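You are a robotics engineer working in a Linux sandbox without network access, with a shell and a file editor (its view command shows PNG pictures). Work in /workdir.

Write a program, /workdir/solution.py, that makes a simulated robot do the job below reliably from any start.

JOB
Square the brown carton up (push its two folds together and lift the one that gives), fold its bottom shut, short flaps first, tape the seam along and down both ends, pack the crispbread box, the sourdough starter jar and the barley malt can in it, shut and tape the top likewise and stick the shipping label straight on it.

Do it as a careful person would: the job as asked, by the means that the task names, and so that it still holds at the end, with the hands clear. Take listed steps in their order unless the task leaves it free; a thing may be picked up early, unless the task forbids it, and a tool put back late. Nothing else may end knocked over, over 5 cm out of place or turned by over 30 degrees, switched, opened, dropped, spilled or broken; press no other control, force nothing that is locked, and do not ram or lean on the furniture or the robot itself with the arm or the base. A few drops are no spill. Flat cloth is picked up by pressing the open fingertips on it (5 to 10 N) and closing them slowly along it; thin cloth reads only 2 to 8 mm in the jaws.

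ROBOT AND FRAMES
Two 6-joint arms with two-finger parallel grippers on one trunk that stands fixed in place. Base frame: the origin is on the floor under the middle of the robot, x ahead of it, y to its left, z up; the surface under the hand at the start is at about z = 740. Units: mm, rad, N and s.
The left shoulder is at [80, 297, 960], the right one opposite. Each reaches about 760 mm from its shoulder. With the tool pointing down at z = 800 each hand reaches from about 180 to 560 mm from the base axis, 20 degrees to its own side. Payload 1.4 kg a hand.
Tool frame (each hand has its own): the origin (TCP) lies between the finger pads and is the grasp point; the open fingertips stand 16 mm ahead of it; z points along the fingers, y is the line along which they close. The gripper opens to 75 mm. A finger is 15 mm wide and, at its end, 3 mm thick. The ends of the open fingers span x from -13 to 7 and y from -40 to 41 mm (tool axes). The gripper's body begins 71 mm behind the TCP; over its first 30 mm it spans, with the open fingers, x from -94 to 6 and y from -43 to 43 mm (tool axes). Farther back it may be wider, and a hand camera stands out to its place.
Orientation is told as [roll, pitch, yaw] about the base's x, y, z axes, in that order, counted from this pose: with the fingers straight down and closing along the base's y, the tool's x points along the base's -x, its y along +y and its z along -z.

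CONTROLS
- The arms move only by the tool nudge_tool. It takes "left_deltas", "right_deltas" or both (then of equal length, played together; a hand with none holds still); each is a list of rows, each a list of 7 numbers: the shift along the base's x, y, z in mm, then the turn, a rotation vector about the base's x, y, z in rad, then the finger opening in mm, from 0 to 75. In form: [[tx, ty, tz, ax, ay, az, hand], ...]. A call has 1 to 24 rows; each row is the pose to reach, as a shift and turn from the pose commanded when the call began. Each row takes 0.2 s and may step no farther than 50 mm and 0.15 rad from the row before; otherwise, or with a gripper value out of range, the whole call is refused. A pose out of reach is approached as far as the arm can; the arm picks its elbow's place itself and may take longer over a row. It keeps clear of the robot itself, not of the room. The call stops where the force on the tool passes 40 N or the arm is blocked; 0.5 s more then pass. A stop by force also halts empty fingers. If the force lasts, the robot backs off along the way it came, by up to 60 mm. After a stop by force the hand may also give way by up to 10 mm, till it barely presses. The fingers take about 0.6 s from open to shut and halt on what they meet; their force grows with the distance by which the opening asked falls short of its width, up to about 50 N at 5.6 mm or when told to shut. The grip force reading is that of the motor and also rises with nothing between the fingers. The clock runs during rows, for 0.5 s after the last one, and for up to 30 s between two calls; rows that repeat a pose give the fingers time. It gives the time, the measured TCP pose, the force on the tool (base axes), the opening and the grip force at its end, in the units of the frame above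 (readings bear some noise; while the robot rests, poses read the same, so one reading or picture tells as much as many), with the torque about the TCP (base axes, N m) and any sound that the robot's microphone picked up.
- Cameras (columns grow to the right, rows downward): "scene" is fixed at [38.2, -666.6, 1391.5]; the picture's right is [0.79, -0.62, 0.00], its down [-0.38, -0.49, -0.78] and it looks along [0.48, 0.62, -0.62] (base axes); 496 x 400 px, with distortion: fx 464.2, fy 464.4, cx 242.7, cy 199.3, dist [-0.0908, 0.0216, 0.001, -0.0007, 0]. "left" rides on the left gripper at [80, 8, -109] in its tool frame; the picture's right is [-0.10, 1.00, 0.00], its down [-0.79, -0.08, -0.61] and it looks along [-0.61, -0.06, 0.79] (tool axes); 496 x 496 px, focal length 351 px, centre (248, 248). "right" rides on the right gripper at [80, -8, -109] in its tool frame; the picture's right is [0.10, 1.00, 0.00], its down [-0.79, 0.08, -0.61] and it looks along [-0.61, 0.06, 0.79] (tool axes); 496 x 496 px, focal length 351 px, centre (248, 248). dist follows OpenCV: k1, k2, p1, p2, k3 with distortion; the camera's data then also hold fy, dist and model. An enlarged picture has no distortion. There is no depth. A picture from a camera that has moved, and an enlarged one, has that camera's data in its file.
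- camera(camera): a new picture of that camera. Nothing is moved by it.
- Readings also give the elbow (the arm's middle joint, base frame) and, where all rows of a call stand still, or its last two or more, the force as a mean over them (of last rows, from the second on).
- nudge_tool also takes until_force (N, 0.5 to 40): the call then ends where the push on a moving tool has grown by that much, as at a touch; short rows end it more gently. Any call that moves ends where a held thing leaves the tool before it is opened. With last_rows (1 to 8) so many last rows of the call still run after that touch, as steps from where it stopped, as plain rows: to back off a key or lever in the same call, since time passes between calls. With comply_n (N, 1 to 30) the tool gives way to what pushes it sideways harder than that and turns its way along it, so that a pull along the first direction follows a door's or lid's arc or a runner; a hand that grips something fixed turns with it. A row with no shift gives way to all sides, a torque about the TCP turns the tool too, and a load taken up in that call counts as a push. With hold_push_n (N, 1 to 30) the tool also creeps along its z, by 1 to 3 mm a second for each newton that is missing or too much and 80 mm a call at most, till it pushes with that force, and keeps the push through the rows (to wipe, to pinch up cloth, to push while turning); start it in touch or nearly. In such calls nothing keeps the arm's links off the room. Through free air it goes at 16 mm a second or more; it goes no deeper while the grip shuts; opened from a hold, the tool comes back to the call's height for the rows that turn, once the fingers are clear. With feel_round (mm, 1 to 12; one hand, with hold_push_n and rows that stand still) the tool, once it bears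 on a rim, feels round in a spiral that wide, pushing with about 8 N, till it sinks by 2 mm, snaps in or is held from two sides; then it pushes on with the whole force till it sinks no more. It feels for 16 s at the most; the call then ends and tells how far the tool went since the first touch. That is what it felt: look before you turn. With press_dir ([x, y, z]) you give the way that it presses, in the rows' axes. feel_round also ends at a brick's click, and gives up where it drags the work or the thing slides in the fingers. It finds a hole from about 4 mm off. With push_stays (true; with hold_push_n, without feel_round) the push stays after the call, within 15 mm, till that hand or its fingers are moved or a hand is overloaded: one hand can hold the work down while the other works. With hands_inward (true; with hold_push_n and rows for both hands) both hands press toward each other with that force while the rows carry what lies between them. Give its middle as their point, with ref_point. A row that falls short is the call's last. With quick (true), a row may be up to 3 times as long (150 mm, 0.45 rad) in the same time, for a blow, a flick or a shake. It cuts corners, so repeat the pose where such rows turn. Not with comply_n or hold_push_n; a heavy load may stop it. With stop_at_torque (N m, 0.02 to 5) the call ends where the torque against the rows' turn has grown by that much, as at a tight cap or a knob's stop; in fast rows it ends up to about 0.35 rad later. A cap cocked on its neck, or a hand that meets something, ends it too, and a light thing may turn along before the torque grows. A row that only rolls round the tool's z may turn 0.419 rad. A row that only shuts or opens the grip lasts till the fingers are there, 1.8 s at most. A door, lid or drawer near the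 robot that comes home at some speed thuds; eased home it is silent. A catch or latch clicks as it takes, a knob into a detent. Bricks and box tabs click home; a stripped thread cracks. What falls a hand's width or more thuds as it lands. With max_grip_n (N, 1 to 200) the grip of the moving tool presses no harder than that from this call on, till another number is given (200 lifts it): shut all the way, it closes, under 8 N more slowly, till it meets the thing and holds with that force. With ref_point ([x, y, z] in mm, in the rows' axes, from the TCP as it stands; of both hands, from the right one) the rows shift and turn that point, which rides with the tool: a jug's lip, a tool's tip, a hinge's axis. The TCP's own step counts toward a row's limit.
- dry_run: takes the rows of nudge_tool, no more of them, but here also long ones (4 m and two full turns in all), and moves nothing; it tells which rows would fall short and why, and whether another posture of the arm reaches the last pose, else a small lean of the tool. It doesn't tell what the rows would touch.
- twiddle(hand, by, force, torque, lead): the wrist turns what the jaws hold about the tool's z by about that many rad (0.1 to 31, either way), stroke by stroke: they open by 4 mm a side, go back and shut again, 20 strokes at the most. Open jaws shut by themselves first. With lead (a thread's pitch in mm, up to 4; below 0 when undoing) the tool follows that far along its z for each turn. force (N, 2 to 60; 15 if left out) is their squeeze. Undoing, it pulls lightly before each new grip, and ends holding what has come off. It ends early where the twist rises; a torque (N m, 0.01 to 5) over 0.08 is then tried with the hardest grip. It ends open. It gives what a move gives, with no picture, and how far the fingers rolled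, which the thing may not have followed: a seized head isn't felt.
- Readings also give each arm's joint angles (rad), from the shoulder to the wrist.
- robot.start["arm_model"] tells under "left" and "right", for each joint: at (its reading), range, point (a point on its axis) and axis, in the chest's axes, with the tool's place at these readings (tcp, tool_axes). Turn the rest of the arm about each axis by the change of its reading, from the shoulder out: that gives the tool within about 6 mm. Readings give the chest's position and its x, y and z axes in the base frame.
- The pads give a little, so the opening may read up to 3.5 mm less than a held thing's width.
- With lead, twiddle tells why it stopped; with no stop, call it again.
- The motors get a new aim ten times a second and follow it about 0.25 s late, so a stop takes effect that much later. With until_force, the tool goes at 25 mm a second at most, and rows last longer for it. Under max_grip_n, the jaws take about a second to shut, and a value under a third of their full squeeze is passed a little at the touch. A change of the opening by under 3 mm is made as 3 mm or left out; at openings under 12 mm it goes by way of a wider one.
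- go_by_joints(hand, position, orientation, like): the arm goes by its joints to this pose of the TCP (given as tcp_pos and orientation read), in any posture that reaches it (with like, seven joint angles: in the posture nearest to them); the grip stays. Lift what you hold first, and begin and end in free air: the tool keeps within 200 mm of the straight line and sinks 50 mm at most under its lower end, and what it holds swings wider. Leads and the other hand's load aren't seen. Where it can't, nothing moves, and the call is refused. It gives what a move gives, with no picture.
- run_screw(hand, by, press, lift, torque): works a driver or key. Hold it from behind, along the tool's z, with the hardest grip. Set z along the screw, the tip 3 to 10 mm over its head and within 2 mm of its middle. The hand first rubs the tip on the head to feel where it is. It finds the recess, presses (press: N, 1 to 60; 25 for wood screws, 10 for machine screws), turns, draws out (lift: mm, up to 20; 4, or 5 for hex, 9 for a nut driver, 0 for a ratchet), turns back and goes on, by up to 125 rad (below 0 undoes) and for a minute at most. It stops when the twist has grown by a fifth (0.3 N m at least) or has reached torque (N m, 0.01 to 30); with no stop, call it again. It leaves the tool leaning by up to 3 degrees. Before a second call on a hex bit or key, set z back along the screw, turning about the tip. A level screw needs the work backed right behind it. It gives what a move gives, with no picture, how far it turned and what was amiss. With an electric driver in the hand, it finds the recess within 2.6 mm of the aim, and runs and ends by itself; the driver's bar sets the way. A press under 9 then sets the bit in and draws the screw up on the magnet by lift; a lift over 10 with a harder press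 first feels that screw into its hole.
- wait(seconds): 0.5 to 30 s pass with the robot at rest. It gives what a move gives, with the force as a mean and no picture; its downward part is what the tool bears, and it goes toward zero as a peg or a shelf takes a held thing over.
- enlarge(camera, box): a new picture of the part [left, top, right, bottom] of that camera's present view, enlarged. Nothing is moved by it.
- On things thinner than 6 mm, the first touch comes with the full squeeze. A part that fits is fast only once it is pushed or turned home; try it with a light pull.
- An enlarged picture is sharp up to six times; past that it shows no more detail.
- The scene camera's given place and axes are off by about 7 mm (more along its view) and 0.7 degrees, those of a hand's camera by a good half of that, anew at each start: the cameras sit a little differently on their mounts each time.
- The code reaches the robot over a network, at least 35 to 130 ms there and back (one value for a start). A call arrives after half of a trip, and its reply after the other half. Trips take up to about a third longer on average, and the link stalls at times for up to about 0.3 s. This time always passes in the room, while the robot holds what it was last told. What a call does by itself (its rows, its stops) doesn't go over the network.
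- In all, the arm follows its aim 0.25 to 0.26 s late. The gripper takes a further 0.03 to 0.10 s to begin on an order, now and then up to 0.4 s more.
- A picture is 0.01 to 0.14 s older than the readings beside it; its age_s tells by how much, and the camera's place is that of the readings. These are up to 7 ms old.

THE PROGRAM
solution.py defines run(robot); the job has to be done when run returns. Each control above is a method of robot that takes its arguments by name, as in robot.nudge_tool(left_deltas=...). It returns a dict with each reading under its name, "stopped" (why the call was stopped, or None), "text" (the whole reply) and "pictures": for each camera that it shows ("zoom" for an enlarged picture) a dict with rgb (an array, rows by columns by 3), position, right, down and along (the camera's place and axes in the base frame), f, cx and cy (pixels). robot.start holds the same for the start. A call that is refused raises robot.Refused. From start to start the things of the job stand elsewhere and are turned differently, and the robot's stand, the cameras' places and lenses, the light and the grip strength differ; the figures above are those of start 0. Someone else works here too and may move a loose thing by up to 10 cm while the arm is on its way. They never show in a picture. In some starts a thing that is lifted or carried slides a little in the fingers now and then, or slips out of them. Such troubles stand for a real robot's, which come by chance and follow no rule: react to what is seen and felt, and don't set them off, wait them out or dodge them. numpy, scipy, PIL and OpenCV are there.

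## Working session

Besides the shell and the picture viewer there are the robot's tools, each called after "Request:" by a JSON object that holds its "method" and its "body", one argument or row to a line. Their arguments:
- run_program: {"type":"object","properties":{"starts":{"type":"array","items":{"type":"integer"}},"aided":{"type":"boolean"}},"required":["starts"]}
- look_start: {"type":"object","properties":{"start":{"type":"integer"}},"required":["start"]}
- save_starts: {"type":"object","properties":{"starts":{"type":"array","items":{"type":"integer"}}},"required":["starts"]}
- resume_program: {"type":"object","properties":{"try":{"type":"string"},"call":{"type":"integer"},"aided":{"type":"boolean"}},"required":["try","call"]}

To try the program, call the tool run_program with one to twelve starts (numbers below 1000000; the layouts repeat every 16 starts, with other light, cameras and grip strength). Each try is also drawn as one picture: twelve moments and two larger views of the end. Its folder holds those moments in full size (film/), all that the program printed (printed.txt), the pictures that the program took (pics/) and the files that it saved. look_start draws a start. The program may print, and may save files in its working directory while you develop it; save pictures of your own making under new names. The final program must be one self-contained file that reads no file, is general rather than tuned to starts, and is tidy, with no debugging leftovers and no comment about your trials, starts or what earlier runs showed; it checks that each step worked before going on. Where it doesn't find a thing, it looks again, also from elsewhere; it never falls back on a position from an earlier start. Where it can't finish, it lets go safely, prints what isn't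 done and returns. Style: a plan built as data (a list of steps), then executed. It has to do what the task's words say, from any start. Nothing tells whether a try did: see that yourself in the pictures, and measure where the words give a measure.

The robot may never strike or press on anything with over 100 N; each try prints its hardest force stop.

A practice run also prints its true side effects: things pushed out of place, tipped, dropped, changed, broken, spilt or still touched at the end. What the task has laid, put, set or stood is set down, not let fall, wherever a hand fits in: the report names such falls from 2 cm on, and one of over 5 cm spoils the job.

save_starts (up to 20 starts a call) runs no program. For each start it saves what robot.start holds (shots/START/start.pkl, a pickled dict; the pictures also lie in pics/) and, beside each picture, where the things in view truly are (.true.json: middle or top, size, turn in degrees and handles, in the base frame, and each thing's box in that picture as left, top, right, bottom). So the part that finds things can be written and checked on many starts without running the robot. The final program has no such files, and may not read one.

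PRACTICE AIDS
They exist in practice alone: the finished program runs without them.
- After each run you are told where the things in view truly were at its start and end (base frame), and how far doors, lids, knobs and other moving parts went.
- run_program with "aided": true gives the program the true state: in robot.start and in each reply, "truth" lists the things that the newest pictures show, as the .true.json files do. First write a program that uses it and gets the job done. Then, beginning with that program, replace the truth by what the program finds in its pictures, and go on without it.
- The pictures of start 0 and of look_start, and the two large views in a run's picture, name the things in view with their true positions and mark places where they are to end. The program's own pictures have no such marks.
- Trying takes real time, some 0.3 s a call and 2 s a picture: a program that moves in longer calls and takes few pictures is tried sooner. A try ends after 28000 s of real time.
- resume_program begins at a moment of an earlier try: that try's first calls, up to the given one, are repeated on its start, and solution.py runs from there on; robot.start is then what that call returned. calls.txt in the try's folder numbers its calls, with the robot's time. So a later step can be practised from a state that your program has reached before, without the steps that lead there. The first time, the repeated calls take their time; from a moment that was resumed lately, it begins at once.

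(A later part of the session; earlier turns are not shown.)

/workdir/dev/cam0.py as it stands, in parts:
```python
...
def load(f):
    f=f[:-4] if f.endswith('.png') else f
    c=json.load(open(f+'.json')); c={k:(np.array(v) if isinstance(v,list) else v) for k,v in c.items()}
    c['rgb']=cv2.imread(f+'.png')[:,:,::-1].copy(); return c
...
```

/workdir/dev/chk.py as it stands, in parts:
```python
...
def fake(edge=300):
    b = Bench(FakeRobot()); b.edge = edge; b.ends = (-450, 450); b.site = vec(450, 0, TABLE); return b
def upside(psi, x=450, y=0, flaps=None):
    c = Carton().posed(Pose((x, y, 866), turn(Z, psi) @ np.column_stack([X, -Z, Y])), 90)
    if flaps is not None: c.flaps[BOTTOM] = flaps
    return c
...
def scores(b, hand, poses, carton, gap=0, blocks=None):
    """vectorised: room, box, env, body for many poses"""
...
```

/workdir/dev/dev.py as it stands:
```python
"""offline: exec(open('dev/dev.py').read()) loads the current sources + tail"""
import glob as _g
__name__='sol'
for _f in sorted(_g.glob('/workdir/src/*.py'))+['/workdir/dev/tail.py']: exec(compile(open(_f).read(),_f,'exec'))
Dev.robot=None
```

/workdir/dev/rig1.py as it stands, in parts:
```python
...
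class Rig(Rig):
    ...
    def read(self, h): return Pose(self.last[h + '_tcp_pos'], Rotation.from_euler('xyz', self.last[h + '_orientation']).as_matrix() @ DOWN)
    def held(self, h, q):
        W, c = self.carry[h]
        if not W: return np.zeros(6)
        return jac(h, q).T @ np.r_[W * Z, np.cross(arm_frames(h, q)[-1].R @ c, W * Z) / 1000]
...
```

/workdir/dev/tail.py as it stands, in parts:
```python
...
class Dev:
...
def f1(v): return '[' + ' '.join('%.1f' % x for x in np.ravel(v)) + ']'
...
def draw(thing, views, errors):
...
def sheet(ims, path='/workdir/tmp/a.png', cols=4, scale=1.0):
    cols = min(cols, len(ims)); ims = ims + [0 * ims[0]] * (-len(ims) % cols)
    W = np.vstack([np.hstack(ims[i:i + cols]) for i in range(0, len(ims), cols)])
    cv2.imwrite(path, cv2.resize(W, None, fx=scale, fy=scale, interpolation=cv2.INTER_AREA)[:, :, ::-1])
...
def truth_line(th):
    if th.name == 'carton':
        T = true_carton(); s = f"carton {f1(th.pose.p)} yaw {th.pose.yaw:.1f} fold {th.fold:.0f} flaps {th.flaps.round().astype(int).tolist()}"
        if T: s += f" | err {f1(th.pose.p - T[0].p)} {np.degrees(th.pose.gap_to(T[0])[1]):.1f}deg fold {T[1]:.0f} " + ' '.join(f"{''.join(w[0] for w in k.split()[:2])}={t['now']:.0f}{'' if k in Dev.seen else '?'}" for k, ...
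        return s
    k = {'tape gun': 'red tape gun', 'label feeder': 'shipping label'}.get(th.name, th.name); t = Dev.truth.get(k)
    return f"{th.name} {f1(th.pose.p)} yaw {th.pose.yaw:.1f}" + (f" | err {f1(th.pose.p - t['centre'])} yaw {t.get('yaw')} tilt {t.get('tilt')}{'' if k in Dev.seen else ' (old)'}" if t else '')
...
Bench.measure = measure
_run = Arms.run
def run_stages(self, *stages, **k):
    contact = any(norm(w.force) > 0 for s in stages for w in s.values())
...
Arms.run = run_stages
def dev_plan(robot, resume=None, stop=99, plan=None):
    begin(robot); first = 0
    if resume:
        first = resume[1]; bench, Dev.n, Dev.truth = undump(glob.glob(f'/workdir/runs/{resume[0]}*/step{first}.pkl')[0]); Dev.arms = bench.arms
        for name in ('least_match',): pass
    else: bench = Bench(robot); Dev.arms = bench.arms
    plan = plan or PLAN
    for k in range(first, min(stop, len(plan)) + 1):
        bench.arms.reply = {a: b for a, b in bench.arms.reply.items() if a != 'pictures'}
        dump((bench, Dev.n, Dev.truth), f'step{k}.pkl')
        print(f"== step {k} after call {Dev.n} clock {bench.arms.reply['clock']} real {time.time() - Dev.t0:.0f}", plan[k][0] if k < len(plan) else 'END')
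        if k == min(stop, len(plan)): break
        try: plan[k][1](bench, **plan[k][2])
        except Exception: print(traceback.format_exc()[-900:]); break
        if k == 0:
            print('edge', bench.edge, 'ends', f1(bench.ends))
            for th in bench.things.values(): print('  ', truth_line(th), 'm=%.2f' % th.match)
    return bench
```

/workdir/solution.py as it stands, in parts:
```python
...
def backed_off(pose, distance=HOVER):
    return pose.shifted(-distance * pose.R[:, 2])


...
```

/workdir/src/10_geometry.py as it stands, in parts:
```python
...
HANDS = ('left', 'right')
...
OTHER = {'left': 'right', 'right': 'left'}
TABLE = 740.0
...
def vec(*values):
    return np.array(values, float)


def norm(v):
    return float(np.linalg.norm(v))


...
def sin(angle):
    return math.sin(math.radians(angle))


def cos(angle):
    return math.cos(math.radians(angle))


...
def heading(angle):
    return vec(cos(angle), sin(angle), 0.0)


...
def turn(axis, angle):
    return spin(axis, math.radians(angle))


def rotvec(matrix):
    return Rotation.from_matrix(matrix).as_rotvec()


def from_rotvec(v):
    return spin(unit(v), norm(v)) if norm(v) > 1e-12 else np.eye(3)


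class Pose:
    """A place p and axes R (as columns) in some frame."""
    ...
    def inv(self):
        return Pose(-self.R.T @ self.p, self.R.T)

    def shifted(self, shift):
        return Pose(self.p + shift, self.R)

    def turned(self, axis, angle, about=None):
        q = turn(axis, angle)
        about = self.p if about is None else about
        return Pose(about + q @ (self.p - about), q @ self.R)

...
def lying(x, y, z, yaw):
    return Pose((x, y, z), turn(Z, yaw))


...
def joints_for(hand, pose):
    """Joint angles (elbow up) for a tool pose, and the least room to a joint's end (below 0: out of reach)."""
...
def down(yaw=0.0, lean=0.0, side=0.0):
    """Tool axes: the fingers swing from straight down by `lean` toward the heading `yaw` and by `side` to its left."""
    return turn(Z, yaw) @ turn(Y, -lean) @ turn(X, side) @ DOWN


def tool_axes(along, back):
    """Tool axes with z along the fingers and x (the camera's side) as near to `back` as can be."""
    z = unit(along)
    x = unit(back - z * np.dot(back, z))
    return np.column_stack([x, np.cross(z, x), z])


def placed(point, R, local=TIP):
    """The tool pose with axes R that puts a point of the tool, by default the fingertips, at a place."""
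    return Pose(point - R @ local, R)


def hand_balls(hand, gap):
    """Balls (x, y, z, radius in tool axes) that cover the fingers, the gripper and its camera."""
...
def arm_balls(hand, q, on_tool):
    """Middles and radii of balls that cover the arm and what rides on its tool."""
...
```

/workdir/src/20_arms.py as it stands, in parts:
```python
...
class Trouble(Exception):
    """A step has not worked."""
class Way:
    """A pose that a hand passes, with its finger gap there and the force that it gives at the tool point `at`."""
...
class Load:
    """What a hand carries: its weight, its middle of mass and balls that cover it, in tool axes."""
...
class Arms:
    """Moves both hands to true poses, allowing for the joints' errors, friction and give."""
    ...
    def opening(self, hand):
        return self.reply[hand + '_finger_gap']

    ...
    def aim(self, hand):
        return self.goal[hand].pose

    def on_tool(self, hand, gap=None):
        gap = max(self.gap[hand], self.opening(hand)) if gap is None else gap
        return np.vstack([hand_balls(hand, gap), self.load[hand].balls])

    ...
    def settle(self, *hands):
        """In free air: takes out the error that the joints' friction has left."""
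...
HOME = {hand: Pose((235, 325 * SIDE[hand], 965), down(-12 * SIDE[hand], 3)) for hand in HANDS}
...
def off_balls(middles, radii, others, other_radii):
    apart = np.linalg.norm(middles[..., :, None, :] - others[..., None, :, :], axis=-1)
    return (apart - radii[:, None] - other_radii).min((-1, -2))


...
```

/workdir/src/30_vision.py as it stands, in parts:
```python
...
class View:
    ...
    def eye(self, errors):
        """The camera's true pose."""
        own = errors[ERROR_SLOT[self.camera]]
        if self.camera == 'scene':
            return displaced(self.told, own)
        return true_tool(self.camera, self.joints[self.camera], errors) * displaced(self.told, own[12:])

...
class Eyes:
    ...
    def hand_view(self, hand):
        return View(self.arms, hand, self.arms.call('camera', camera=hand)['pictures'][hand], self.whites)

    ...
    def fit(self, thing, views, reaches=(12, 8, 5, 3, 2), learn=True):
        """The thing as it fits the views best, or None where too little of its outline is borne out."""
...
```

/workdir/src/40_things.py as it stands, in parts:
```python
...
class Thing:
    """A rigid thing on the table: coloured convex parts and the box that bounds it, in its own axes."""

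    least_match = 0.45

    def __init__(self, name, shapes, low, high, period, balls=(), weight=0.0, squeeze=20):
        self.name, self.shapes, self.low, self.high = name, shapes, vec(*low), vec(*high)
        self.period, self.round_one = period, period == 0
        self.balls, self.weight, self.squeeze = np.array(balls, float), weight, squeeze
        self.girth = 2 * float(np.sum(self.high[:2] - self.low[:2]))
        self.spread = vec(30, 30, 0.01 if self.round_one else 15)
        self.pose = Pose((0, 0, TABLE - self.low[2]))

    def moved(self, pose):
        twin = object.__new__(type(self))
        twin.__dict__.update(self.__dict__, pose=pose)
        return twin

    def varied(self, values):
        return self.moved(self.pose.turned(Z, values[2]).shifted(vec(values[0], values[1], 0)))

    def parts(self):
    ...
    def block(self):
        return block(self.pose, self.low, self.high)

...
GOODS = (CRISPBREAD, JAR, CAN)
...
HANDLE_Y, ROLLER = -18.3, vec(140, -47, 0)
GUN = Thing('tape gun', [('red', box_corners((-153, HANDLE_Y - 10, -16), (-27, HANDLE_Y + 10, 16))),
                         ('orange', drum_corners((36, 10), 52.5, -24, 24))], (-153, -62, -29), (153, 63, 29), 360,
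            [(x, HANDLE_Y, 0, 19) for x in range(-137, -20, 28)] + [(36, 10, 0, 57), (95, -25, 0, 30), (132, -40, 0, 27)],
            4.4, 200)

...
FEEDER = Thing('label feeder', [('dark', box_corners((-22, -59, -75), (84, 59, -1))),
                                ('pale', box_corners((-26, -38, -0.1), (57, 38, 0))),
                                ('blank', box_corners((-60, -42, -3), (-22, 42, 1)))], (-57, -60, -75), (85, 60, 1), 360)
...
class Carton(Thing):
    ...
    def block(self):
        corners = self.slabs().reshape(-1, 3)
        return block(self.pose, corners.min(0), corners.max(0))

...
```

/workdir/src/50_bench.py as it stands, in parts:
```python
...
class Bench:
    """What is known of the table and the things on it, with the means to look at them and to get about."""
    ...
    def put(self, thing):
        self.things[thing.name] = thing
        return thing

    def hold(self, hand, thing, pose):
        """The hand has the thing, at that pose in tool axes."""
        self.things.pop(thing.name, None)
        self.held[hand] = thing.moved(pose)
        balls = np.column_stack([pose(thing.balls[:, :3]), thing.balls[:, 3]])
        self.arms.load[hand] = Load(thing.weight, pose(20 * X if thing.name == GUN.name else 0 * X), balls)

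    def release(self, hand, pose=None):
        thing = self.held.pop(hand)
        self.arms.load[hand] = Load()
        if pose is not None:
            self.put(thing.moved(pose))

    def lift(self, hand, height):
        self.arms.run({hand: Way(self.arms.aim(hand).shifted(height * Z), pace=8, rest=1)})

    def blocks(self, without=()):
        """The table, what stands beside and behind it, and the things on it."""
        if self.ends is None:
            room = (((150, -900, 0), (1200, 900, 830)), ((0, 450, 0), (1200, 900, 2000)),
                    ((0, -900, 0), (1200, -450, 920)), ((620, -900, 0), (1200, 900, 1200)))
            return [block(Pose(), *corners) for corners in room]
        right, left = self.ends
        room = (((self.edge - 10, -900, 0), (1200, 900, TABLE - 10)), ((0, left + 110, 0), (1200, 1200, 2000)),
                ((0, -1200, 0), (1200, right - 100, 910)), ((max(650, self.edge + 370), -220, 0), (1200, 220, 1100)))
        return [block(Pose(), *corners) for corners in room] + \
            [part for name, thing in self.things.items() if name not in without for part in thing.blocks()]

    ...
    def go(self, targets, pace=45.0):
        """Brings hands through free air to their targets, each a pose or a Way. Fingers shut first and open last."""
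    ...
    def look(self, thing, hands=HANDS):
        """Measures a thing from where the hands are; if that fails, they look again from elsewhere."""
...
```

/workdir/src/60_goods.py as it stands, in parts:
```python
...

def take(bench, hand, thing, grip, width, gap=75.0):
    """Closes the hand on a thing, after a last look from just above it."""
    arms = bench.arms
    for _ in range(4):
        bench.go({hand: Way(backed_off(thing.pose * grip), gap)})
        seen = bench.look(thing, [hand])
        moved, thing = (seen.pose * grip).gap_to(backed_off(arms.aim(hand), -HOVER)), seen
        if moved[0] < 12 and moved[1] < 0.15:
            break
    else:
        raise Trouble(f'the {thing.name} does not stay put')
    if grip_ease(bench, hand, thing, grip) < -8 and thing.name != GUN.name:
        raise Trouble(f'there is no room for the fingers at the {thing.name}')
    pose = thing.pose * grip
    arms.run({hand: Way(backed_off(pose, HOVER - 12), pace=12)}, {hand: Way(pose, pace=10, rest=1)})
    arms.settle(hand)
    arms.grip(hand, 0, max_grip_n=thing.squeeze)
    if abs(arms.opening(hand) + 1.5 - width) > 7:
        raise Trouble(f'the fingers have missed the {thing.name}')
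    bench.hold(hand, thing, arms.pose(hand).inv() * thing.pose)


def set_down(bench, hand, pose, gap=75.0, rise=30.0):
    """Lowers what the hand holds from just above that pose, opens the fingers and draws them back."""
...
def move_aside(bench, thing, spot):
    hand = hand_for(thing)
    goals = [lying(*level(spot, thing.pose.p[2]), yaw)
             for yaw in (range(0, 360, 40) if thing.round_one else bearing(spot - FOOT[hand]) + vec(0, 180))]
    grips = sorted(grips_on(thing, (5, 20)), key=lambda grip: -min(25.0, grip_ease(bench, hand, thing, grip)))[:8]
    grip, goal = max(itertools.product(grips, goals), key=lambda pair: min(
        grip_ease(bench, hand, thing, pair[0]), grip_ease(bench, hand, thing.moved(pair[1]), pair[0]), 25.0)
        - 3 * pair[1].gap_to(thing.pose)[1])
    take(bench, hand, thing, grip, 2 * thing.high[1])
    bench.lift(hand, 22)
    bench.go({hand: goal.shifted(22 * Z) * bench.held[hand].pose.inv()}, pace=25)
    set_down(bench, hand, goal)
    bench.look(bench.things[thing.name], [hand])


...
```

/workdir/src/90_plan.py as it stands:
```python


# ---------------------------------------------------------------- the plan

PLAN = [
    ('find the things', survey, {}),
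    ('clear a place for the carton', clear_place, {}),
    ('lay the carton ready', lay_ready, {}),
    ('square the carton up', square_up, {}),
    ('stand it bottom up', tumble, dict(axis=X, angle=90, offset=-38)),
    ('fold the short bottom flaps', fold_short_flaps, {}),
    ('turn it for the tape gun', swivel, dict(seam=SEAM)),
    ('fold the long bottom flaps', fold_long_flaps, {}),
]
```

```bash
cd /workdir; cat dev/lay.py | head -40; ls shots/4 shots/4/pics; cat > tmp/lf.py <<'E'
import cv2,glob,numpy as np
ims=[]
for k in range(16):
    f=glob.glob(f'shots/{k}/pics/*scene.png')[0]; im=cv2.imread(f); cv2.putText(im,str(k),(5,20),0,.7,(0,0,255),2); ims.append(im[0:300,100:496])
cv2.imwrite('tmp/a.png',np.vstack([np.hstack(ims[i:i+4]) for i in range(0,16,4)]))
E
rm -f tmp/a.png; python3 tmp/lf.py
```

```text
import json,glob,numpy as np,cv2,math
def layout(s):
    T={}
    for f in glob.glob(f'/workdir/shots/{s}/pics/*.true.json'):
        for t in json.load(open(f))['things']: T[t['name'].replace('brown carton ','')]=t
    return T
def carton(T):
    for k in ('back wall','left wall','right wall'):
        if k in T:
            a=np.array(T[k]['axis'][:2]); a=a/np.linalg.norm(a); ey=-a; ex=np.array([ey[1],-ey[0]])
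            c=np.array(T[k]['centre'][:2])-ex*{'back wall':75,'left wall':-110,'right wall':110}[k]
            return c,math.degrees(math.atan2(ex[1],ex[0]))
    for k in ('inside','brown carton'):
        if k in T:
            a=math.radians(T[k]['yaw']); ex=np.array([math.cos(a),math.sin(a)]); ey=np.array([-ex[1],ex[0]])
            return np.array(T[k].get('top',T[k].get('centre'))[:2])+75*ex+45*ey*(k=='inside'),T[k]['yaw']
    return np.zeros(2),0
if __name__=='__main__':
    W=np.full((4*280,4*380,3),255,np.uint8)
    for s in range(16):
        T=layout(s); im=W[s//4*280:s//4*280+280,s%4*380:s%4*380+380]
        P=lambda p:(int(190-p[1]*0.3),int(290-p[0]*0.3))
        def rect(c,sz,yaw,col):
            a=math.radians(yaw); e=np.array([[math.cos(a),math.sin(a)],[-math.sin(a),math.cos(a)]])
            cv2.polylines(im,[np.array([P(np.array(c[:2])+i*e[0]*sz[0]/2+j*e[1]*sz[1]/2) for i,j in((1,1),(1,-1),(-1,-1),(-1,1))])],True,col,1,cv2.LINE_AA)
        for x in range(200,901,100): cv2.line(im,P((x,600)),P((x,-600)),(225,225,225))
        for y in range(-600,601,100): cv2.line(im,P((100,y)),P((900,y)),(225,225,225) if y else (170,170,170))
        c,yaw=carton(T); rect(c,(370,251),yaw,(30,110,170)); a=math.radians(yaw); cv2.circle(im,P(c+185*np.array([math.cos(a),math.sin(a)])),3,(30,110,170),-1)
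        for k,col in (('crispbread box',(200,50,0)),('label feeder',(0,0,0)),('shipping label',(130,130,130)),('red tape gun',(0,0,255))):
            if k in T: rect(T[k]['centre'],T[k]['size'],T[k]['yaw'],col)
        for k,col in (('sourdough starter jar',(0,150,0)),('barley malt can',(0,0,160))):
            if k in T: cv2.circle(im,P(T[k]['centre']),8,col,-1)
        cv2.putText(im,f'{s} c={c.round()} yaw {yaw:.0f}',(5,14),0,0.45,(0,0,0)); cv2.rectangle(im,(0,0),(379,279),(0,0,0))
        0 and print(s,[k for k in T if 'flap' not in k and 'wall' not in k and k not in ('crispbread box','label feeder','shipping label','red tape gun','sourdough starter jar','barley malt can','inside','brown carton')])
    cv2.imwrite('/workdir/tmp/a.png',W)
shots/4:
pics
start.pkl

shots/4/pics:
000_left.json
000_left.png
000_left.true.json
000_right.json
000_right.png
000_right.true.json
000_scene.json
000_scene.png
000_scene.true.json
```

View /workdir/tmp/a.png

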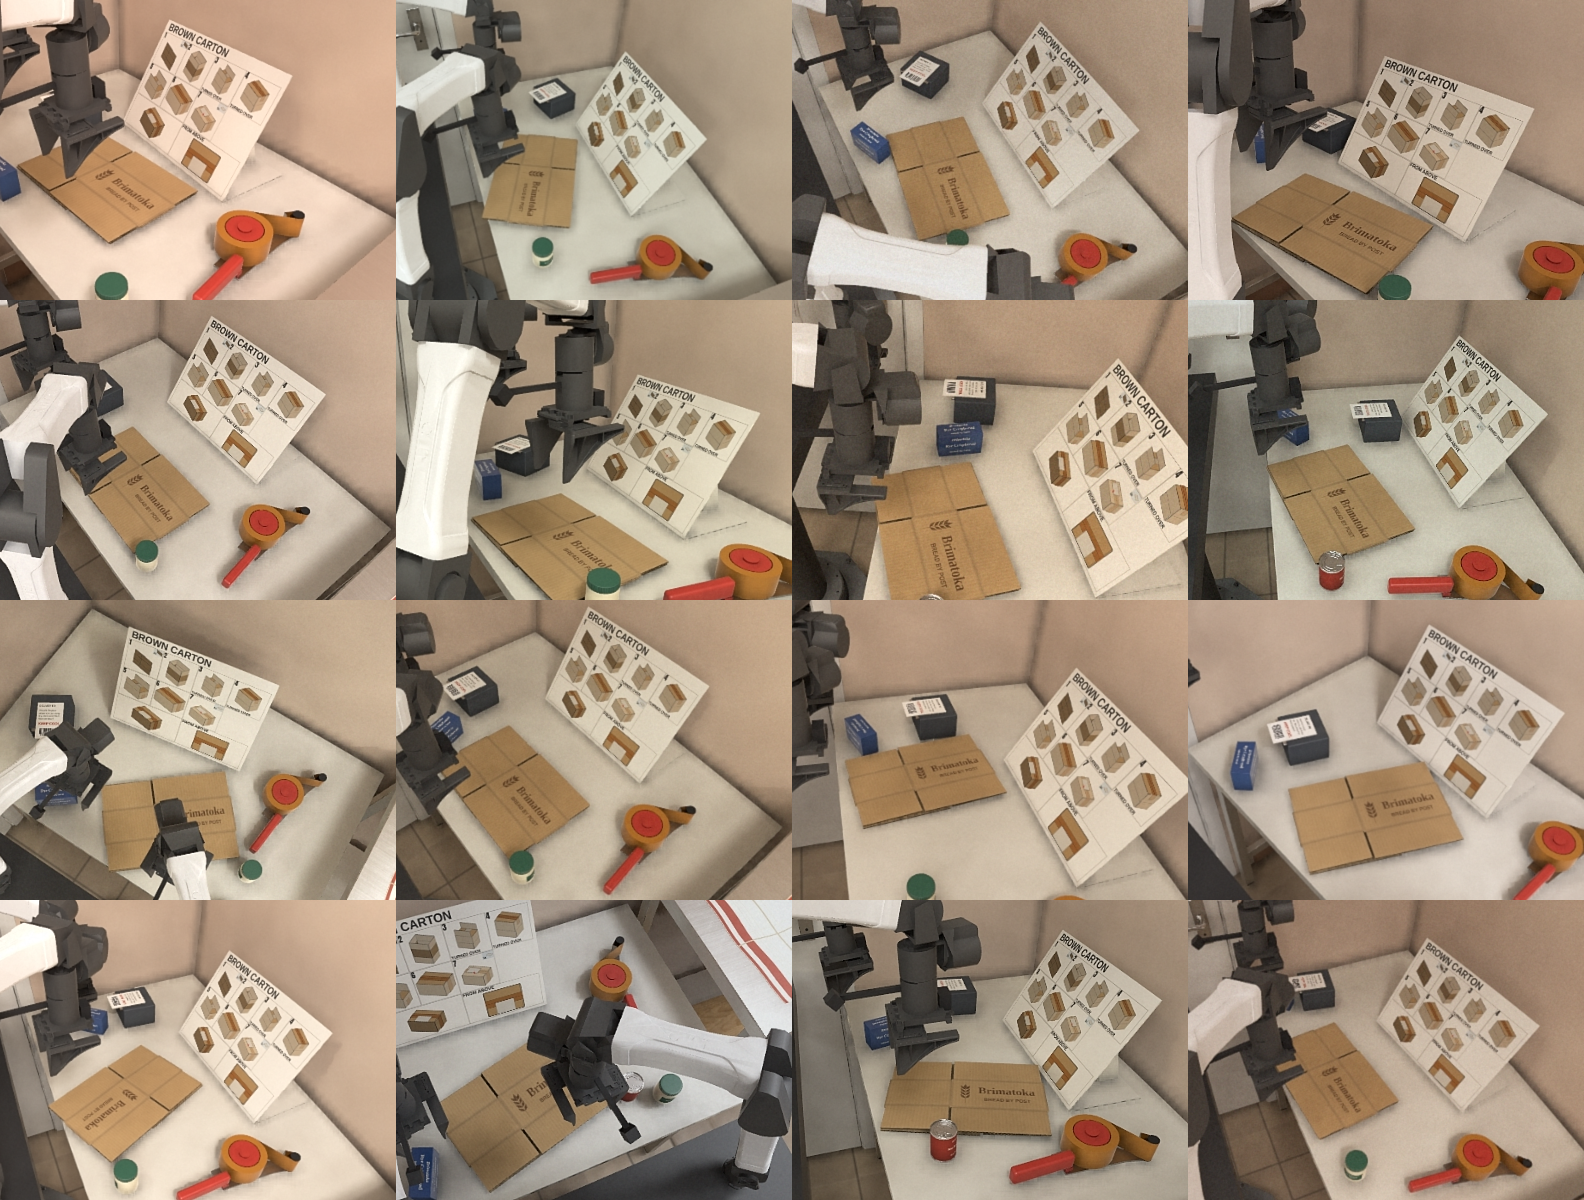

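```bash
cd /workdir; cat > tmp/lf.py <<'E'
import cv2,glob,json,numpy as np
D={4:((311,16),(426,89),(360,183),(268,97)),1:((330,51),(411,138),(335,215),(280,120)),5:((341,74),(464,110),(399,237),(290,165)),8:((228,27),(378,79),(343,171),(212,117)),7:((373,35),(460,114),(370,204),(315,117)),0:((271,20),(393,74),(324,199),(238,128)),10:((384,67),(496,145),(393,278),(311,177)),
2:((345,21),(448,131),(365,205),(290,104)),3:((297,57),(447,110),(379,242),(262,164)),9:((292,7),(413,80),(344,200),(250,99)),15:((340,29),(447,101),(376,211),(289,116)),6:((424,59),(496,170),(447,285),(368,172))}
for k,px in sorted(D.items()):
    c=json.load(open(f'shots/{k}/pics/000_scene.json')); c=c.get('camera',c) if 'position' not in c else c
    K=np.array([[c['f'],0,c['cx']],[0,c.get('fy',c['f']),c['cy']],[0,0,1]])
    u=cv2.undistortPoints(np.array(px,float)[:,None],K,np.array(c['dist']))[:,0]
    R=np.column_stack([c['right'],c['down'],c['along']]); p=np.array(c['position']); d=np.column_stack([u,np.ones(4)])@R.T
    B=[p+d[i]*(740-p[2])/d[i][2] for i in (3,2)]; e=(B[0]-B[1]); e/=np.linalg.norm(e)
    T=[p+d[i]*((b-p)@e)/(d[i]@e) for i,b in zip((0,1),B)]
    print(k,*[v.round() for v in B+T])
E
python3 tmp/lf.py
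```

```text
0 [730. 240. 740.] [ 689. -134.  740.] [ 830.  229. 1025.] [ 836. -150. 1008.]
1 [661. 296. 740.] [ 665. -147.  740.] [813. 297. 989.] [ 813. -146. 1003.]
2 [711. 179. 740.] [ 702. -240.  740.] [ 857.  176. 1004.] [ 868. -244.  971.]
3 [651. 148. 740.] [ 632. -249.  740.] [ 752.  143. 1009.] [ 767. -255. 1004.]
4 [762. 222. 740.] [ 750. -219.  740.] [910. 218. 989.] [ 871. -223. 1028.]
5 [702. 376. 740.] [688. -89. 740.] [ 863.  371. 1000.] [ 812.  -92. 1009.]
6 [783.  54. 740.] [ 912. -250.  740.] [ 828.   73. 1050.] [ 829. -286. 1111.]
7 [731. 284. 740.] [ 759. -122.  740.] [ 877.  294. 1001.] [ 921. -111.  986.]
8 [627. 350. 740.] [699. -70. 740.] [ 761.  373. 1017.] [ 1.107e+03 -1.000e+00  6.190e+02]
9 [806. 228. 740.] [ 761. -242.  740.] [ 942.  215. 1018.] [ 840. -249. 1104.]
10 [761. 133. 740.] [ 827. -206.  740.] [ 914.  163. 1026.] [ 933. -185. 1064.]
15 [736. 263. 740.] [ 792. -174.  740.] [ 883.  282. 1019.] [ 837. -168. 1126.]
```

```bash
cd /workdir; python3 - <<'E'
p='src/50_bench.py'; s=open(p).read()
s=s.replace('''                ((0, -1200, 0), (1200, right - 100, 910)), ((max(650, self.edge + 370), -220, 0), (1200, 220, 1100)))
        return [block(Pose(), *corners) for corners in room] + \\
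''','''                ((0, -1200, 0), (1200, right - 100, 910)))
        leaflet = block(Pose((max(630, self.edge + 370), 0, TABLE), turn(Y, 26)), (0, -270, -100), (300, 380, 320))
        return [block(Pose(), *corners) for corners in room] + [leaflet] + \\
''')
open(p,'w').write(s)
E
cat > tmp/sw.py <<'E'
exec(open('/workdir/dev/chk.py').read())
b=fake(250)
def gun_at(point,s,th):
    u=cos(th)*s+sin(th)*Z; w=np.cross(Z,s); return placed(point,np.column_stack([u,np.cross(w,u),w]),ROLLER)
ST=((-137,-55,-84),(-125,-55,-84),(-125,0,-84),(-110,12,-84),(-50,12,-90),(0,12,-100),(60,12,-115),(110,12,-128),(125,0,-135),(125,-55,-135),(150,-55,-135),(165,40,-120))
G=Pose((-50, HANDLE_Y, 0), tool_axes(vec(sin(10), 0, cos(10)), X))
for seam,x,y in ((32,460,45),(40,460,55)):
  for mk,top in ((upside,919.5),(upright,848)):
      c=mk(seam,x,y,90); b.put(c); b.hold('left',GUN,G.inv()); s=heading(seam+180); w=np.cross(Z,s); m=vec(x,y,top)
      P=[gun_at(m+d*s+z*Z,s,th)*G for d,z,th in ST]
      S=scores(b,'left',P,None,20)
      print(mk.__name__,seam,x,y,'room',(S[:,0]*100).round().astype(int),'env',S[:,2].min().round(),'body',S[:,3].round().astype(int)[-5:])
      L=[arm_balls('left',joints_for('left',p)[0],b.arms.on_tool('left',20)) for p in P]
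      def rate(poses,idx,gap):
          S=scores(b,'right',poses,None,gap); q=np.array([joints_for('right',p)[0] for p in poses]); mm,r=arm_balls('right',q,hand_balls('right',gap))
          arm=np.min([off_balls(mm,r,*L[i]) for i in idx],0)
          return np.column_stack([S[:,0]*100,S[:,2],S[:,3],arm])
      grid=list(itertools.product((-80,-40,0,40),range(-60,91,15),(-20,0,20,40),(10,25,40,55)))
      S=rate([placed(m+d*s+62*w,down(*g)) for d,*g in grid],range(4,12),0); v=S.min(1)
      for i in np.argsort(-v)[:4]: print('   pin',grid[i],S[i].round())
      grid=list(itertools.product((30,45,60,80),(0,180),(-45,-30,-15,0,15,30,45)))
      S=rate([placed(m+d*s,down(seam+yy,l)) for d,yy,l in grid],range(0,5),60); v=S.min(1)
      for i in np.argsort(-v)[:4]: print('   hold',grid[i],S[i].round())
E
python3 tmp/sw.py
```

```text
upside 32 460 45 room [57 58 58 60 75 97 90 80 73 58 61 98] env 37.0 body [158 129  83  70 147]
   pin (-40, 15, 40, 55) [ 62. 135. 173.  37.]
   pin (-80, 15, 40, 55) [ 61. 104. 169.  37.]
   pin (40, 30, 40, 55) [ 45. 161. 156.  36.]
   pin (-80, 0, 20, 55) [ 55.  98. 152.  36.]
   hold (80, 0, 45) [105. 187.  94. 112.]
   hold (60, 0, 45) [113. 187. 110.  93.]
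   hold (80, 0, 30) [ 90. 188. 125.  92.]
   hold (45, 0, 45) [120. 187. 121.  79.]
upright 32 460 45 room [57 58 58 60 75 90 66 58 54 45 46 73] env 6.0 body [103  72  29  24 109]
   pin (40, 0, -20, 55) [53. 80. 87. 37.]
   pin (-40, 30, 40, 55) [ 46.  73. 156.  37.]
   pin (40, 15, 0, 55) [ 48.  86. 103.  37.]
   pin (-40, 15, 40, 55) [ 62.  97. 177.  37.]
   hold (60, 0, 45) [ 99. 116. 100.  93.]
   hold (80, 0, 30) [117. 116.  96.  92.]
   hold (80, 0, 45) [ 90. 116.  83. 112.]
   hold (45, 0, 45) [105. 116. 113.  79.]
upside 40 460 55 room [ 67  68  68  71  88 108  93  90  86  72  77 105] env 52.0 body [157 129  84  72 160]
   pin (40, 30, 40, 55) [ 45. 154. 156.  36.]
   pin (40, 15, 20, 55) [ 59. 159. 150.  36.]
   pin (40, 15, 40, 55) [ 60. 169. 176.  35.]
   pin (0, 15, 40, 55) [ 62. 159. 175.  34.]
   hold (80, 0, 45) [106. 187. 113. 112.]
   hold (60, 0, 45) [115. 187. 127.  93.]
   hold (80, 0, 30) [ 91. 188. 141.  93.]
   hold (45, 0, 45) [122. 187. 138.  79.]
upright 40 460 55 room [67 68 68 71 88 85 70 69 69 51 54 85] env 21.0 body [102  72  36  26 109]
   pin (40, 0, -20, 55) [54. 72. 82. 37.]
   pin (40, 30, 40, 55) [ 45.  97. 165.  36.]
   pin (40, 15, 20, 55) [ 59. 114. 166.  36.]
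   pin (40, 15, 40, 55) [ 60.  97. 179.  35.]
   hold (60, 0, 45) [100. 116. 119.  93.]
   hold (80, 0, 30) [117. 116. 115.  93.]
   hold (80, 0, 45) [ 91. 116. 104. 112.]
   hold (45, 0, 45) [107. 116. 130.  79.]
```

```bash
cd /workdir; cat > tmp/sw.py <<'E'
exec(open('/workdir/dev/chk.py').read())
b=fake(250); c=upside(32,460,45,[49,90,49,90]); b.put(c)
for ur,ul,ar in ((-105,-50,35),(-105,-50,20)):
  GR=Pose((ur, HANDLE_Y, 2), tool_axes(vec(sin(ar), 0, -cos(ar)), -X)); GL=Pose((ul, HANDLE_Y, 0), tool_axes(vec(sin(10), 0, cos(10)), X))
  grid=list(itertools.product((280,340,400,460),(-200,-140,-80,-20,40),(1000,1060,1120,1180),(-30,-15,0,15,30),(-120,-105,-90,-75,-60,-45),(-20,0,20)))
  P=[]
  for x,y,z,yaw,th,tilt in grid:
      s=heading(yaw); u=cos(th)*s+sin(th)*Z; w=-np.cross(Z,s)
      P.append(placed(vec(x,y,z),turn(s,tilt)@np.column_stack([u,np.cross(w,u),w]),vec(-75,HANDLE_Y,0)))
  b.arms.load={h:Load() for h in HANDS}; SL=np.minimum(scores(b,'left',[p*GL for p in P],c,60),scores(b,'left',[backed_off(p*GL,60) for p in P],c,60))
  SB=scores(b,'right',[backed_off(p*GR,50) for p in P],c,60)
  b.hold('right',GUN,GR.inv()); SR=np.minimum(SB,scores(b,'right',[p*GR for p in P],c,20)); b.release('right')
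  S=np.minimum(SL,SR); S[:,0]*=100; v=np.minimum(S[:,0]*1.5,S[:,1:].min(1))
  for i in np.argsort(-v)[:8]:
      q={h:joints_for(h,P[i]*g)[0] for h,g in (('left',GL),('right',GR))}
      print(ar,grid[i],S[i].round(),'arm',off_balls(*arm_balls('left',q['left'],hand_balls('left',60)),*arm_balls('right',q['right'],hand_balls('right',20))).round(),(q['left']*100).round(),(q['right']*100).round())
E
python3 tmp/sw.py
```

```text
35 (460, -140, 1120, 0, -45, 0) [ 49.  84. 104. 117.] arm 18.0 [ 66.  47. 145. -18.  79. -92.] [ -1.   5. 171.  60.  60. 156.]
35 (400, -140, 1120, 0, -45, 0) [ 47.  80. 158. 110.] arm 18.0 [ 75.  30. 170. -27.  88. -90.] [ -1. -18. 192.  62.  60. 156.]
35 (340, -140, 1120, 0, -45, 0) [ 44.  67. 201.  99.] arm 18.0 [ 86.  14. 190. -32.  98. -88.] [ -2. -41. 208.  70.  60. 155.]
35 (460, -140, 1180, 0, -45, 0) [ 41. 144. 130. 117.] arm 18.0 [ 66.  47. 121.   6.  79. -92.] [ -1.   9. 143.  85.  60. 156.]
35 (460, -20, 1180, 15, -45, 0) [ 42.  59. 134. 125.] arm 18.0 [ 50.  10. 170.  -7.  89. -89.] [ 27.  33. 114.  88.  62. 158.]
35 (400, -200, 1120, -15, -45, 0) [ 39. 105. 162. 127.] arm 18.0 [ 77.  57. 129.  -9.  65. -96.] [-17. -34. 206.  55.  68. 167.]
35 (400, -200, 1180, -15, -45, 0) [ 39. 158. 188. 127.] arm 18.0 [ 77.  59. 102.  16.  65. -96.] [-17. -29. 179.  78.  68. 167.]
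35 (400, -200, 1060, -15, -45, 0) [ 39.  58. 135. 128.] arm 18.0 [ 77.  61. 147. -31.  65. -96.] [-17. -33. 229.  31.  68. 167.]
20 (400, -20, 1180, 0, -45, -20) [ 36.  95. 188. 131.] arm 17.0 [ 49.   9. 210. -99.  65. -44.] [ 39.  12. 129.  97.  87. 163.]
20 (340, -20, 1180, 0, -45, -20) [ 35.  75. 197. 134.] arm 17.0 [ 58. -12. 229. -94.  74. -50.] [ 48. -10. 152.  91.  93. 171.]
20 (460, -200, 1120, -15, -60, 0) [ 29. 107. 135. 107.] arm 17.0 [ 69.  88.  71.  28.  53. -79.] [-18.   7. 176.  61.  39. 175.]
20 (460, -200, 1060, -15, -60, 0) [ 29.  62. 109. 103.] arm 17.0 [ 69.  85. 101.   1.  53. -79.] [-18.  11. 197.  38.  39. 175.]
20 (460, -200, 1060, -15, -75, 0) [ 29.  46.  97. 110.] arm 17.0 [ 68.  92.  85.  17.  49. -59.] [-19.  19. 181.  68.  38. 177.]
20 (460, -140, 1180, -15, -45, -20) [ 28. 102. 151. 126.] arm 17.0 [ 60.  65. 134. -89.  51. -33.] [  7.  12. 127. 102.  82. 157.]
20 (460, -80, 1180, 0, -45, 0) [ 28. 113. 130. 120.] arm 17.0 [ 55.  33. 141.   3.  68. -95.] [ 13.  15. 153.  48.  45. 178.]
20 (460, -80, 1120, 0, -45, 0) [ 28.  77. 104. 115.] arm 17.0 [ 55.  34. 163. -21.  68. -95.] [ 13.  15. 177.  24.  45. 178.]
```

```bash
cd /workdir; python3 - <<'E'
p='src/40_things.py'; s=open(p).read()
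s=s.replace('''    least_match = 0.45
''','''    least_match = 0.45
    plane = np.eye(3)
''',1)
s=s.replace('''        return self.moved(self.pose.turned(Z, values[2]).shifted(vec(values[0], values[1], 0)))
''','''        return self.moved(self.pose.turned(self.plane[:, 2], values[2]).shifted(self.plane[:, :2] @ values[:2]))

    def between(self, tool):
        """The thing, given in tool axes, as it may lie between the jaws of a tool with that pose."""
        twin = self.moved(tool * self.pose)
        twin.plane, twin.spread = tool.R[:, [2, 0, 1]], vec(12, 12, 8)
        return twin
''',1)
open(p,'w').write(s)
p='src/50_bench.py'; s=open(p).read()
s=s.replace('''        """The hand has the thing, at that pose in tool axes."""
        self.things.pop(thing.name, None)
''','''        """The hand has the thing at about that pose in tool axes, centred and squared by the jaws."""
        self.things.pop(thing.name, None)
        if not thing.round_one:
            across = pose.R[:, 1] * np.sign(pose.R[1, 1])
            pose = Pose(R=from_rotvec(np.cross(across, Y))) * pose
        pose = pose.shifted(-pose(thing.grip_y * Y)[1] * Y)
''',1)
s=s.replace('''    def lift(self, hand, height):''','''    def look_in_hand(self, hand, cameras):
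        """Measures how the held thing lies between the jaws."""
        thing = self.held[hand]
        if abs(self.arms.opening(hand) + 1.5 - thing.width) > 7:
            self.release(hand, self.arms.pose(hand) * thing.pose)
            raise Trouble(f'the {thing.name} has left the fingers')
        views = [self.eyes.hand_view(camera) for camera in cameras]
        found = self.eyes.fit(thing.between(self.arms.pose(hand)), views, (16, 12, 8, 5, 3, 2), learn=False)
        if found:
            self.hold(hand, thing, self.arms.pose(hand).inv() * found.pose)
        return self.held[hand]

    def lift(self, hand, height):''',1)
open(p,'w').write(s)
p='src/40_things.py'; s=open(p).read()
s=s.replace("balls=(), weight=0.0, squeeze=20):","balls=(), weight=0.0, squeeze=20, handle=None):")
s=s.replace('''        self.girth = 2 *''','''        self.grip_y, self.width = handle or (0.0, 2 * self.high[1])
        self.girth = 2 *''')
s=s.replace("            4.4, 200)","            4.4, 200, (HANDLE_Y, 20.0))")
open(p,'w').write(s)
p='src/60_goods.py'; s=open(p).read()
s=s.replace("def take(bench, hand, thing, grip, width, gap=75.0):","def take(bench, hand, thing, grip, gap=75.0):").replace("+ 1.5 - width) > 7","+ 1.5 - thing.width) > 7").replace("take(bench, hand, thing, grip, 2 * thing.high[1])","take(bench, hand, thing, grip)")
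open(p,'w').write(s)
p='dev/tail.py'; s=open(p).read()
s=s.replace('''_run = Arms.run
''','''_lih = Bench.look_in_hand
def look_in_hand(self, hand, cameras):
    before = self.held[hand].pose; fit = self.eyes.fit; got = []
    def spy(thing, views, *a, **k): r = fit(thing, views, *a, **k); got.extend([r, thing, views]); return r
    self.eyes.fit = spy
    try: r = _lih(self, hand, cameras)
    finally: del self.eyes.fit
    w = r.moved(self.arms.pose(hand) * r.pose)
    print(f'[{Dev.n}] in {hand}', truth_line(w), 'my tilt %.1f' % np.degrees(np.arccos(w.pose.R[2, 2])), 'grip at', f1(r.pose.inv().p), 'change', f1(r.pose.p - before.p), f1(np.degrees(rotvec(r.pose.R @ before.R.T))), 'm=%.2f doubt %s' % (got[0].match, f1(got[0].doubt)) if got[0] else 'NOT FOUND', 'gap', self.arms.opening(hand))
    if Dev.sheets: sheet(draw(w, got[2], self.arms.errors), f'see{Dev.n:03d}.jpg', scale=0.8)
    return r
Bench.look_in_hand = look_in_hand
_run = Arms.run
''')
s=s.replace("        for name in ('least_match',): pass\n","        refresh(bench)\n")
s=s.replace("def dev_plan(","""def refresh(bench):
    for proto in (GUN, FEEDER, *GOODS):
        for th in [*bench.things.values(), *bench.held.values(), *bench.packed.values()]:
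            if th.name == proto.name: th.__dict__.update(proto.__dict__, pose=th.pose)
    for k, v in Bench(Dev.robot).__dict__.items(): bench.__dict__.setdefault(k, v)
def dev_plan(""")
open(p,'w').write(s)
E
cat > src/80_tape.py <<'E'


# ---------------------------------------------------------------- the tape gun

GUN_GRIP = {'right': Pose((-105, HANDLE_Y, 2), tool_axes(vec(sin(35), 0, -cos(35)), -X)),
            'left': Pose((-50, HANDLE_Y, 0), tool_axes(vec(sin(10), 0, cos(10)), X))}
HANDOVER = placed(vec(420, -140, 1110), turn(Y, 45) @ turn(X, 90), vec(-75, HANDLE_Y, 0))


def hand_over(bench, giver):
    """The other hand takes the gun by its handle from the opposite side."""
    arms, taker = bench.arms, OTHER[giver]
    bench.go({giver: HANDOVER * bench.held[giver].pose.inv()}, pace=25)
    bench.go({taker: Way(backed_off(HANDOVER * GUN_GRIP[taker], 70), 60)})
    gun = bench.look_in_hand(giver, HANDS)
    grip = arms.pose(giver) * gun.pose * GUN_GRIP[taker]
    arms.run({taker: Way(backed_off(grip, 35), pace=15)}, {taker: Way(grip, pace=10, rest=1)})
    arms.settle(taker)
    arms.grip(taker, 0, max_grip_n=GUN.squeeze)
    if abs(arms.opening(taker) + 1.5 - GUN.width) > 7:
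        arms.grip(taker, 60)
        arms.run({taker: Way(backed_off(grip, 70), pace=15)})
        raise Trouble('the fingers have missed the tape gun')
    bench.hold(taker, gun, arms.pose(taker).inv() * arms.pose(giver) * gun.pose)
    bench.release(giver)
    arms.run({taker: Way(grip, rest=2), giver: Way(arms.aim(giver), 60)}, letting_go=True)
    arms.run({giver: Way(backed_off(arms.aim(giver), 70), pace=15)})
    bench.look_in_hand(taker, HANDS)


def fetch_gun(bench):
    """The right hand picks the gun up and gives it to the left one."""
    bench.go({'left': HOME['left']})
    take(bench, 'right', bench.things[GUN.name], GUN_GRIP['right'], 60)
    bench.lift('right', 25)
    bench.look_in_hand('right', ['right'])
    hand_over(bench, 'right')


def put_gun_back(bench):
    hand_over(bench, 'left')
    bench.go({'left': HOME['left']})
    bench.go({'right': bench.gun_home.shifted(30 * Z) * bench.held['right'].pose.inv()}, pace=25)
    bench.go({'right': bench.gun_home.shifted(30 * Z) * bench.look_in_hand('right', ['right']).pose.inv()})
    set_down(bench, 'right', bench.gun_home, 60)
    bench.look(bench.things[GUN.name], ['right'])
E
python3 - <<'E'
p='/workdir/src/90_plan.py'; s=open(p).read()
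s=s.replace("""fold_long_flaps, {}),
""","""fold_long_flaps, {}),
    ('fetch the tape gun', fetch_gun, {}),
    ('put the tape gun back', put_gun_back, {}),
""")
open(p,'w').write(s)
E
cat > dev/exp.py <<'E'
def run(robot):
    dev_plan(robot, resume=('051_start4',8))
E
dev/build; python3 - <<'E'
exec(open('/workdir/dev/chk.py').read())
print(HANDOVER.R.round(2)); print([joints_for(h,HANDOVER*GUN_GRIP[h])[1] for h in HANDS])
for k in range(16):
    import json
    t=[x for f in glob.glob(f'/workdir/shots/{k}/pics/*.true.json') for x in json.load(open(f))['things'] if x['name']=='red tape gun']
    if t:
        P=lying(*t[0]['centre'],t[0]['yaw']); 
        if P.R[0,0]<0: P=P.turned(Z,180)
        g=P*GUN_GRIP['right']; print(k,t[0]['centre'],round(P.yaw),[round(joints_for('right',p)[1],2) for p in (g,backed_off(g),g.shifted(30*Z))])
E
```

```text
1879 lines
[[ 0.7  0.7  0. ]
 [ 0.   0.  -1. ]
 [-0.7  0.7  0. ]]
[np.float64(0.8112948989795385), np.float64(0.5027542298144547)]
14 [675.0, -354.0, 769.0] 4 [1.22, np.float64(1.33), 1.2]
```

Request:
{"method": "resume_program", "body": {
  "try": "051_start4",
  "call": 135,
  "aided": true
}}

```text
start 4: the program crashed; ended at 227 s after 0 calls; force stops 0; side effects: none; picture: runs/052_start4/film.png
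truly, at the start (base frame, mm): crispbread box middle [374.0, 374.0, 773.0], turned -178.0 degrees; brown carton inside top [400.0, 75.0, 818.0], turned -90.0 degrees; sourdough starter jar middle [333.0, -216.0, 776.0], turned -179.0 degrees; barley malt can middle [304.0, -420.0, 775.0], turned 76.0 degrees; shipping label middle [520.0, 345.0, 815.0], turned -90.0 degrees; brown carton back bottom flap middle [356.0, -75.0, 751.0], turned to 0.0 degrees (shut 90.0, open 0.0); brown carton front bottom flap middle [356.0, 75.0, 742.0], turned to 0.0 degrees (shut 90.0, open 0.0); brown carton back wall middle [445.0, -75.0, 751.0], turned to 178.0 degrees (shut 90.0, open 0.0); brown carton left bottom flap middle [360.0, 110.0, 748.0], turned to 0.0 degrees (shut 90.0, open 0.0); brown carton left wall middle [445.0, 110.0, 748.0], turned to 2.0 degrees (shut 90.0, open 0.0); brown carton back top flap middle [534.0, -75.0, 751.0], turned to 0.0 degrees (shut 90.0, open 0.0); brown carton left top flap middle [530.0, 110.0, 748.0], turned to 0.0 degrees (shut 90.0, open 0.0); brown carton front top flap middle [534.0, 75.0, 742.0], turned to 0.0 degrees (shut 90.0, open 0.0); label feeder middle [546.0, 345.0, 777.0], turned -90.0 degrees; bakery door lever middle [139.0, 586.0, 1021.0], turned to -0.0 degrees (shut 0.0, open 40.0)
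truly, at the end (base frame, mm): brown carton middle [414.0, 101.0, 866.0], turned -150.0 degrees; crispbread box middle [374.0, 374.0, 773.0], turned -178.0 degrees; sourdough starter jar middle [304.0, -312.0, 776.0], turned -179.0 degrees; barley malt can middle [304.0, -420.0, 775.0], turned 76.0 degrees; shipping label middle [520.0, 345.0, 815.0], turned -90.0 degrees; brown carton front bottom flap middle [428.0, 76.0, 943.0], turned to 47.5 degrees (shut 90.0, open 0.0); brown carton right bottom flap middle [386.0, -6.0, 913.0], turned to 90.7 degrees (shut 90.0, open 0.0); brown carton back bottom flap middle [470.0, -9.0, 940.0], turned to 53.1 degrees (shut 90.0, open 0.0); brown carton right wall middle [353.0, -24.0, 866.0], turned to 87.4 degrees (shut 90.0, open 0.0); brown carton back wall middle [485.0, -36.0, 866.0], turned to 92.6 degrees (shut 90.0, open 0.0); brown carton left bottom flap middle [512.0, 71.0, 913.0], turned to 90.7 degrees (shut 90.0, open 0.0); brown carton right top flap middle [353.0, -24.0, 782.0], turned to -0.0 degrees (shut 90.0, open 0.0); brown carton left wall middle [546.0, 89.0, 866.0], turned to 87.4 degrees (shut 90.0, open 0.0); brown carton back top flap middle [485.0, -35.0, 778.0], turned to 0.8 degrees (shut 90.0, open 0.0); brown carton front top flap middle [414.0, 100.0, 778.0], turned to 1.1 degrees (shut 90.0, open 0.0); label feeder middle [546.0, 345.0, 777.0], turned -90.0 degrees
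truly, parts that move: brown carton back bottom flap turns from 90 (shut) to 0 (open) degrees: 0 at the start, -1.4 to 90.3 on the way, 53.1 at the end; brown carton front bottom flap turns from 90 (shut) to 0 (open) degrees: 0 at the start, 0 to 90.3 on the way, 47.5 at the end; brown carton back wall turns from 90 (shut) to 0 (open) degrees: 178 at the start, 92.6 to 178 on the way, 92.6 at the end; brown carton left bottom flap turns from 90 (shut) to 0 (open) degrees: 0 at the start, 0 to 90.7 on the way, 90.7 at the end; brown carton left wall turns from 90 (shut) to 0 (open) degrees: 2 at the start, 2 to 87.4 on the way, 87.4 at the end; brown carton back top flap turns from 90 (shut) to 0 (open) degrees: 0 at the start, 0 to 4.9 on the way, 0.8 at the end; brown carton left top flap turns from 90 (shut) to 0 (open) degrees: 0 at the start, 0 to 0 on the way, 0 at the end; brown carton front top flap turns from 90 (shut) to 0 (open) degrees: 0 at the start, -3 to 1.1 on the way, 1.1 at the end
Traceback (most recent call last):
  File "solution.py", line 1879, in run
    dev_plan(robot, resume=('051_start4',8))
    ~~~~~~~~^^^^^^^^^^^^^^^^^^^^^^^^^^^^^^^^
  File "solution.py", line 1864, in dev_plan
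    refresh(bench)
    ~~~~~~~^^^^^^^
  File "solution.py", line 1859, in refresh
    for k, v in Bench(Dev.robot).__dict__.items(): bench.__dict__.setdefault(k, v)
                ~~~~~^^^^^^^^^^^
  File "solution.py", line 1068, in __init__
    self.eyes = Eyes(self.arms)
                ~~~~^^^^^^^^^^^
  File "solution.py", line 770, in __init__
    self.scene = {k: v for k, v in arms.robot.start['pictures']['scene'].items() if k != 'rgb'}
                                   ~~~~~~~~~~~~~~~~~~~~~~~~~~~~^^^^^^^^^
KeyError: 'scene'
```

```bash
cd /workdir; W=250 dev/l | tail -72 | sed 's/ eR=[^]]*]//; s/ ex\[.*yaw/ yaw/' 
```

```text
#### 052_start4
```

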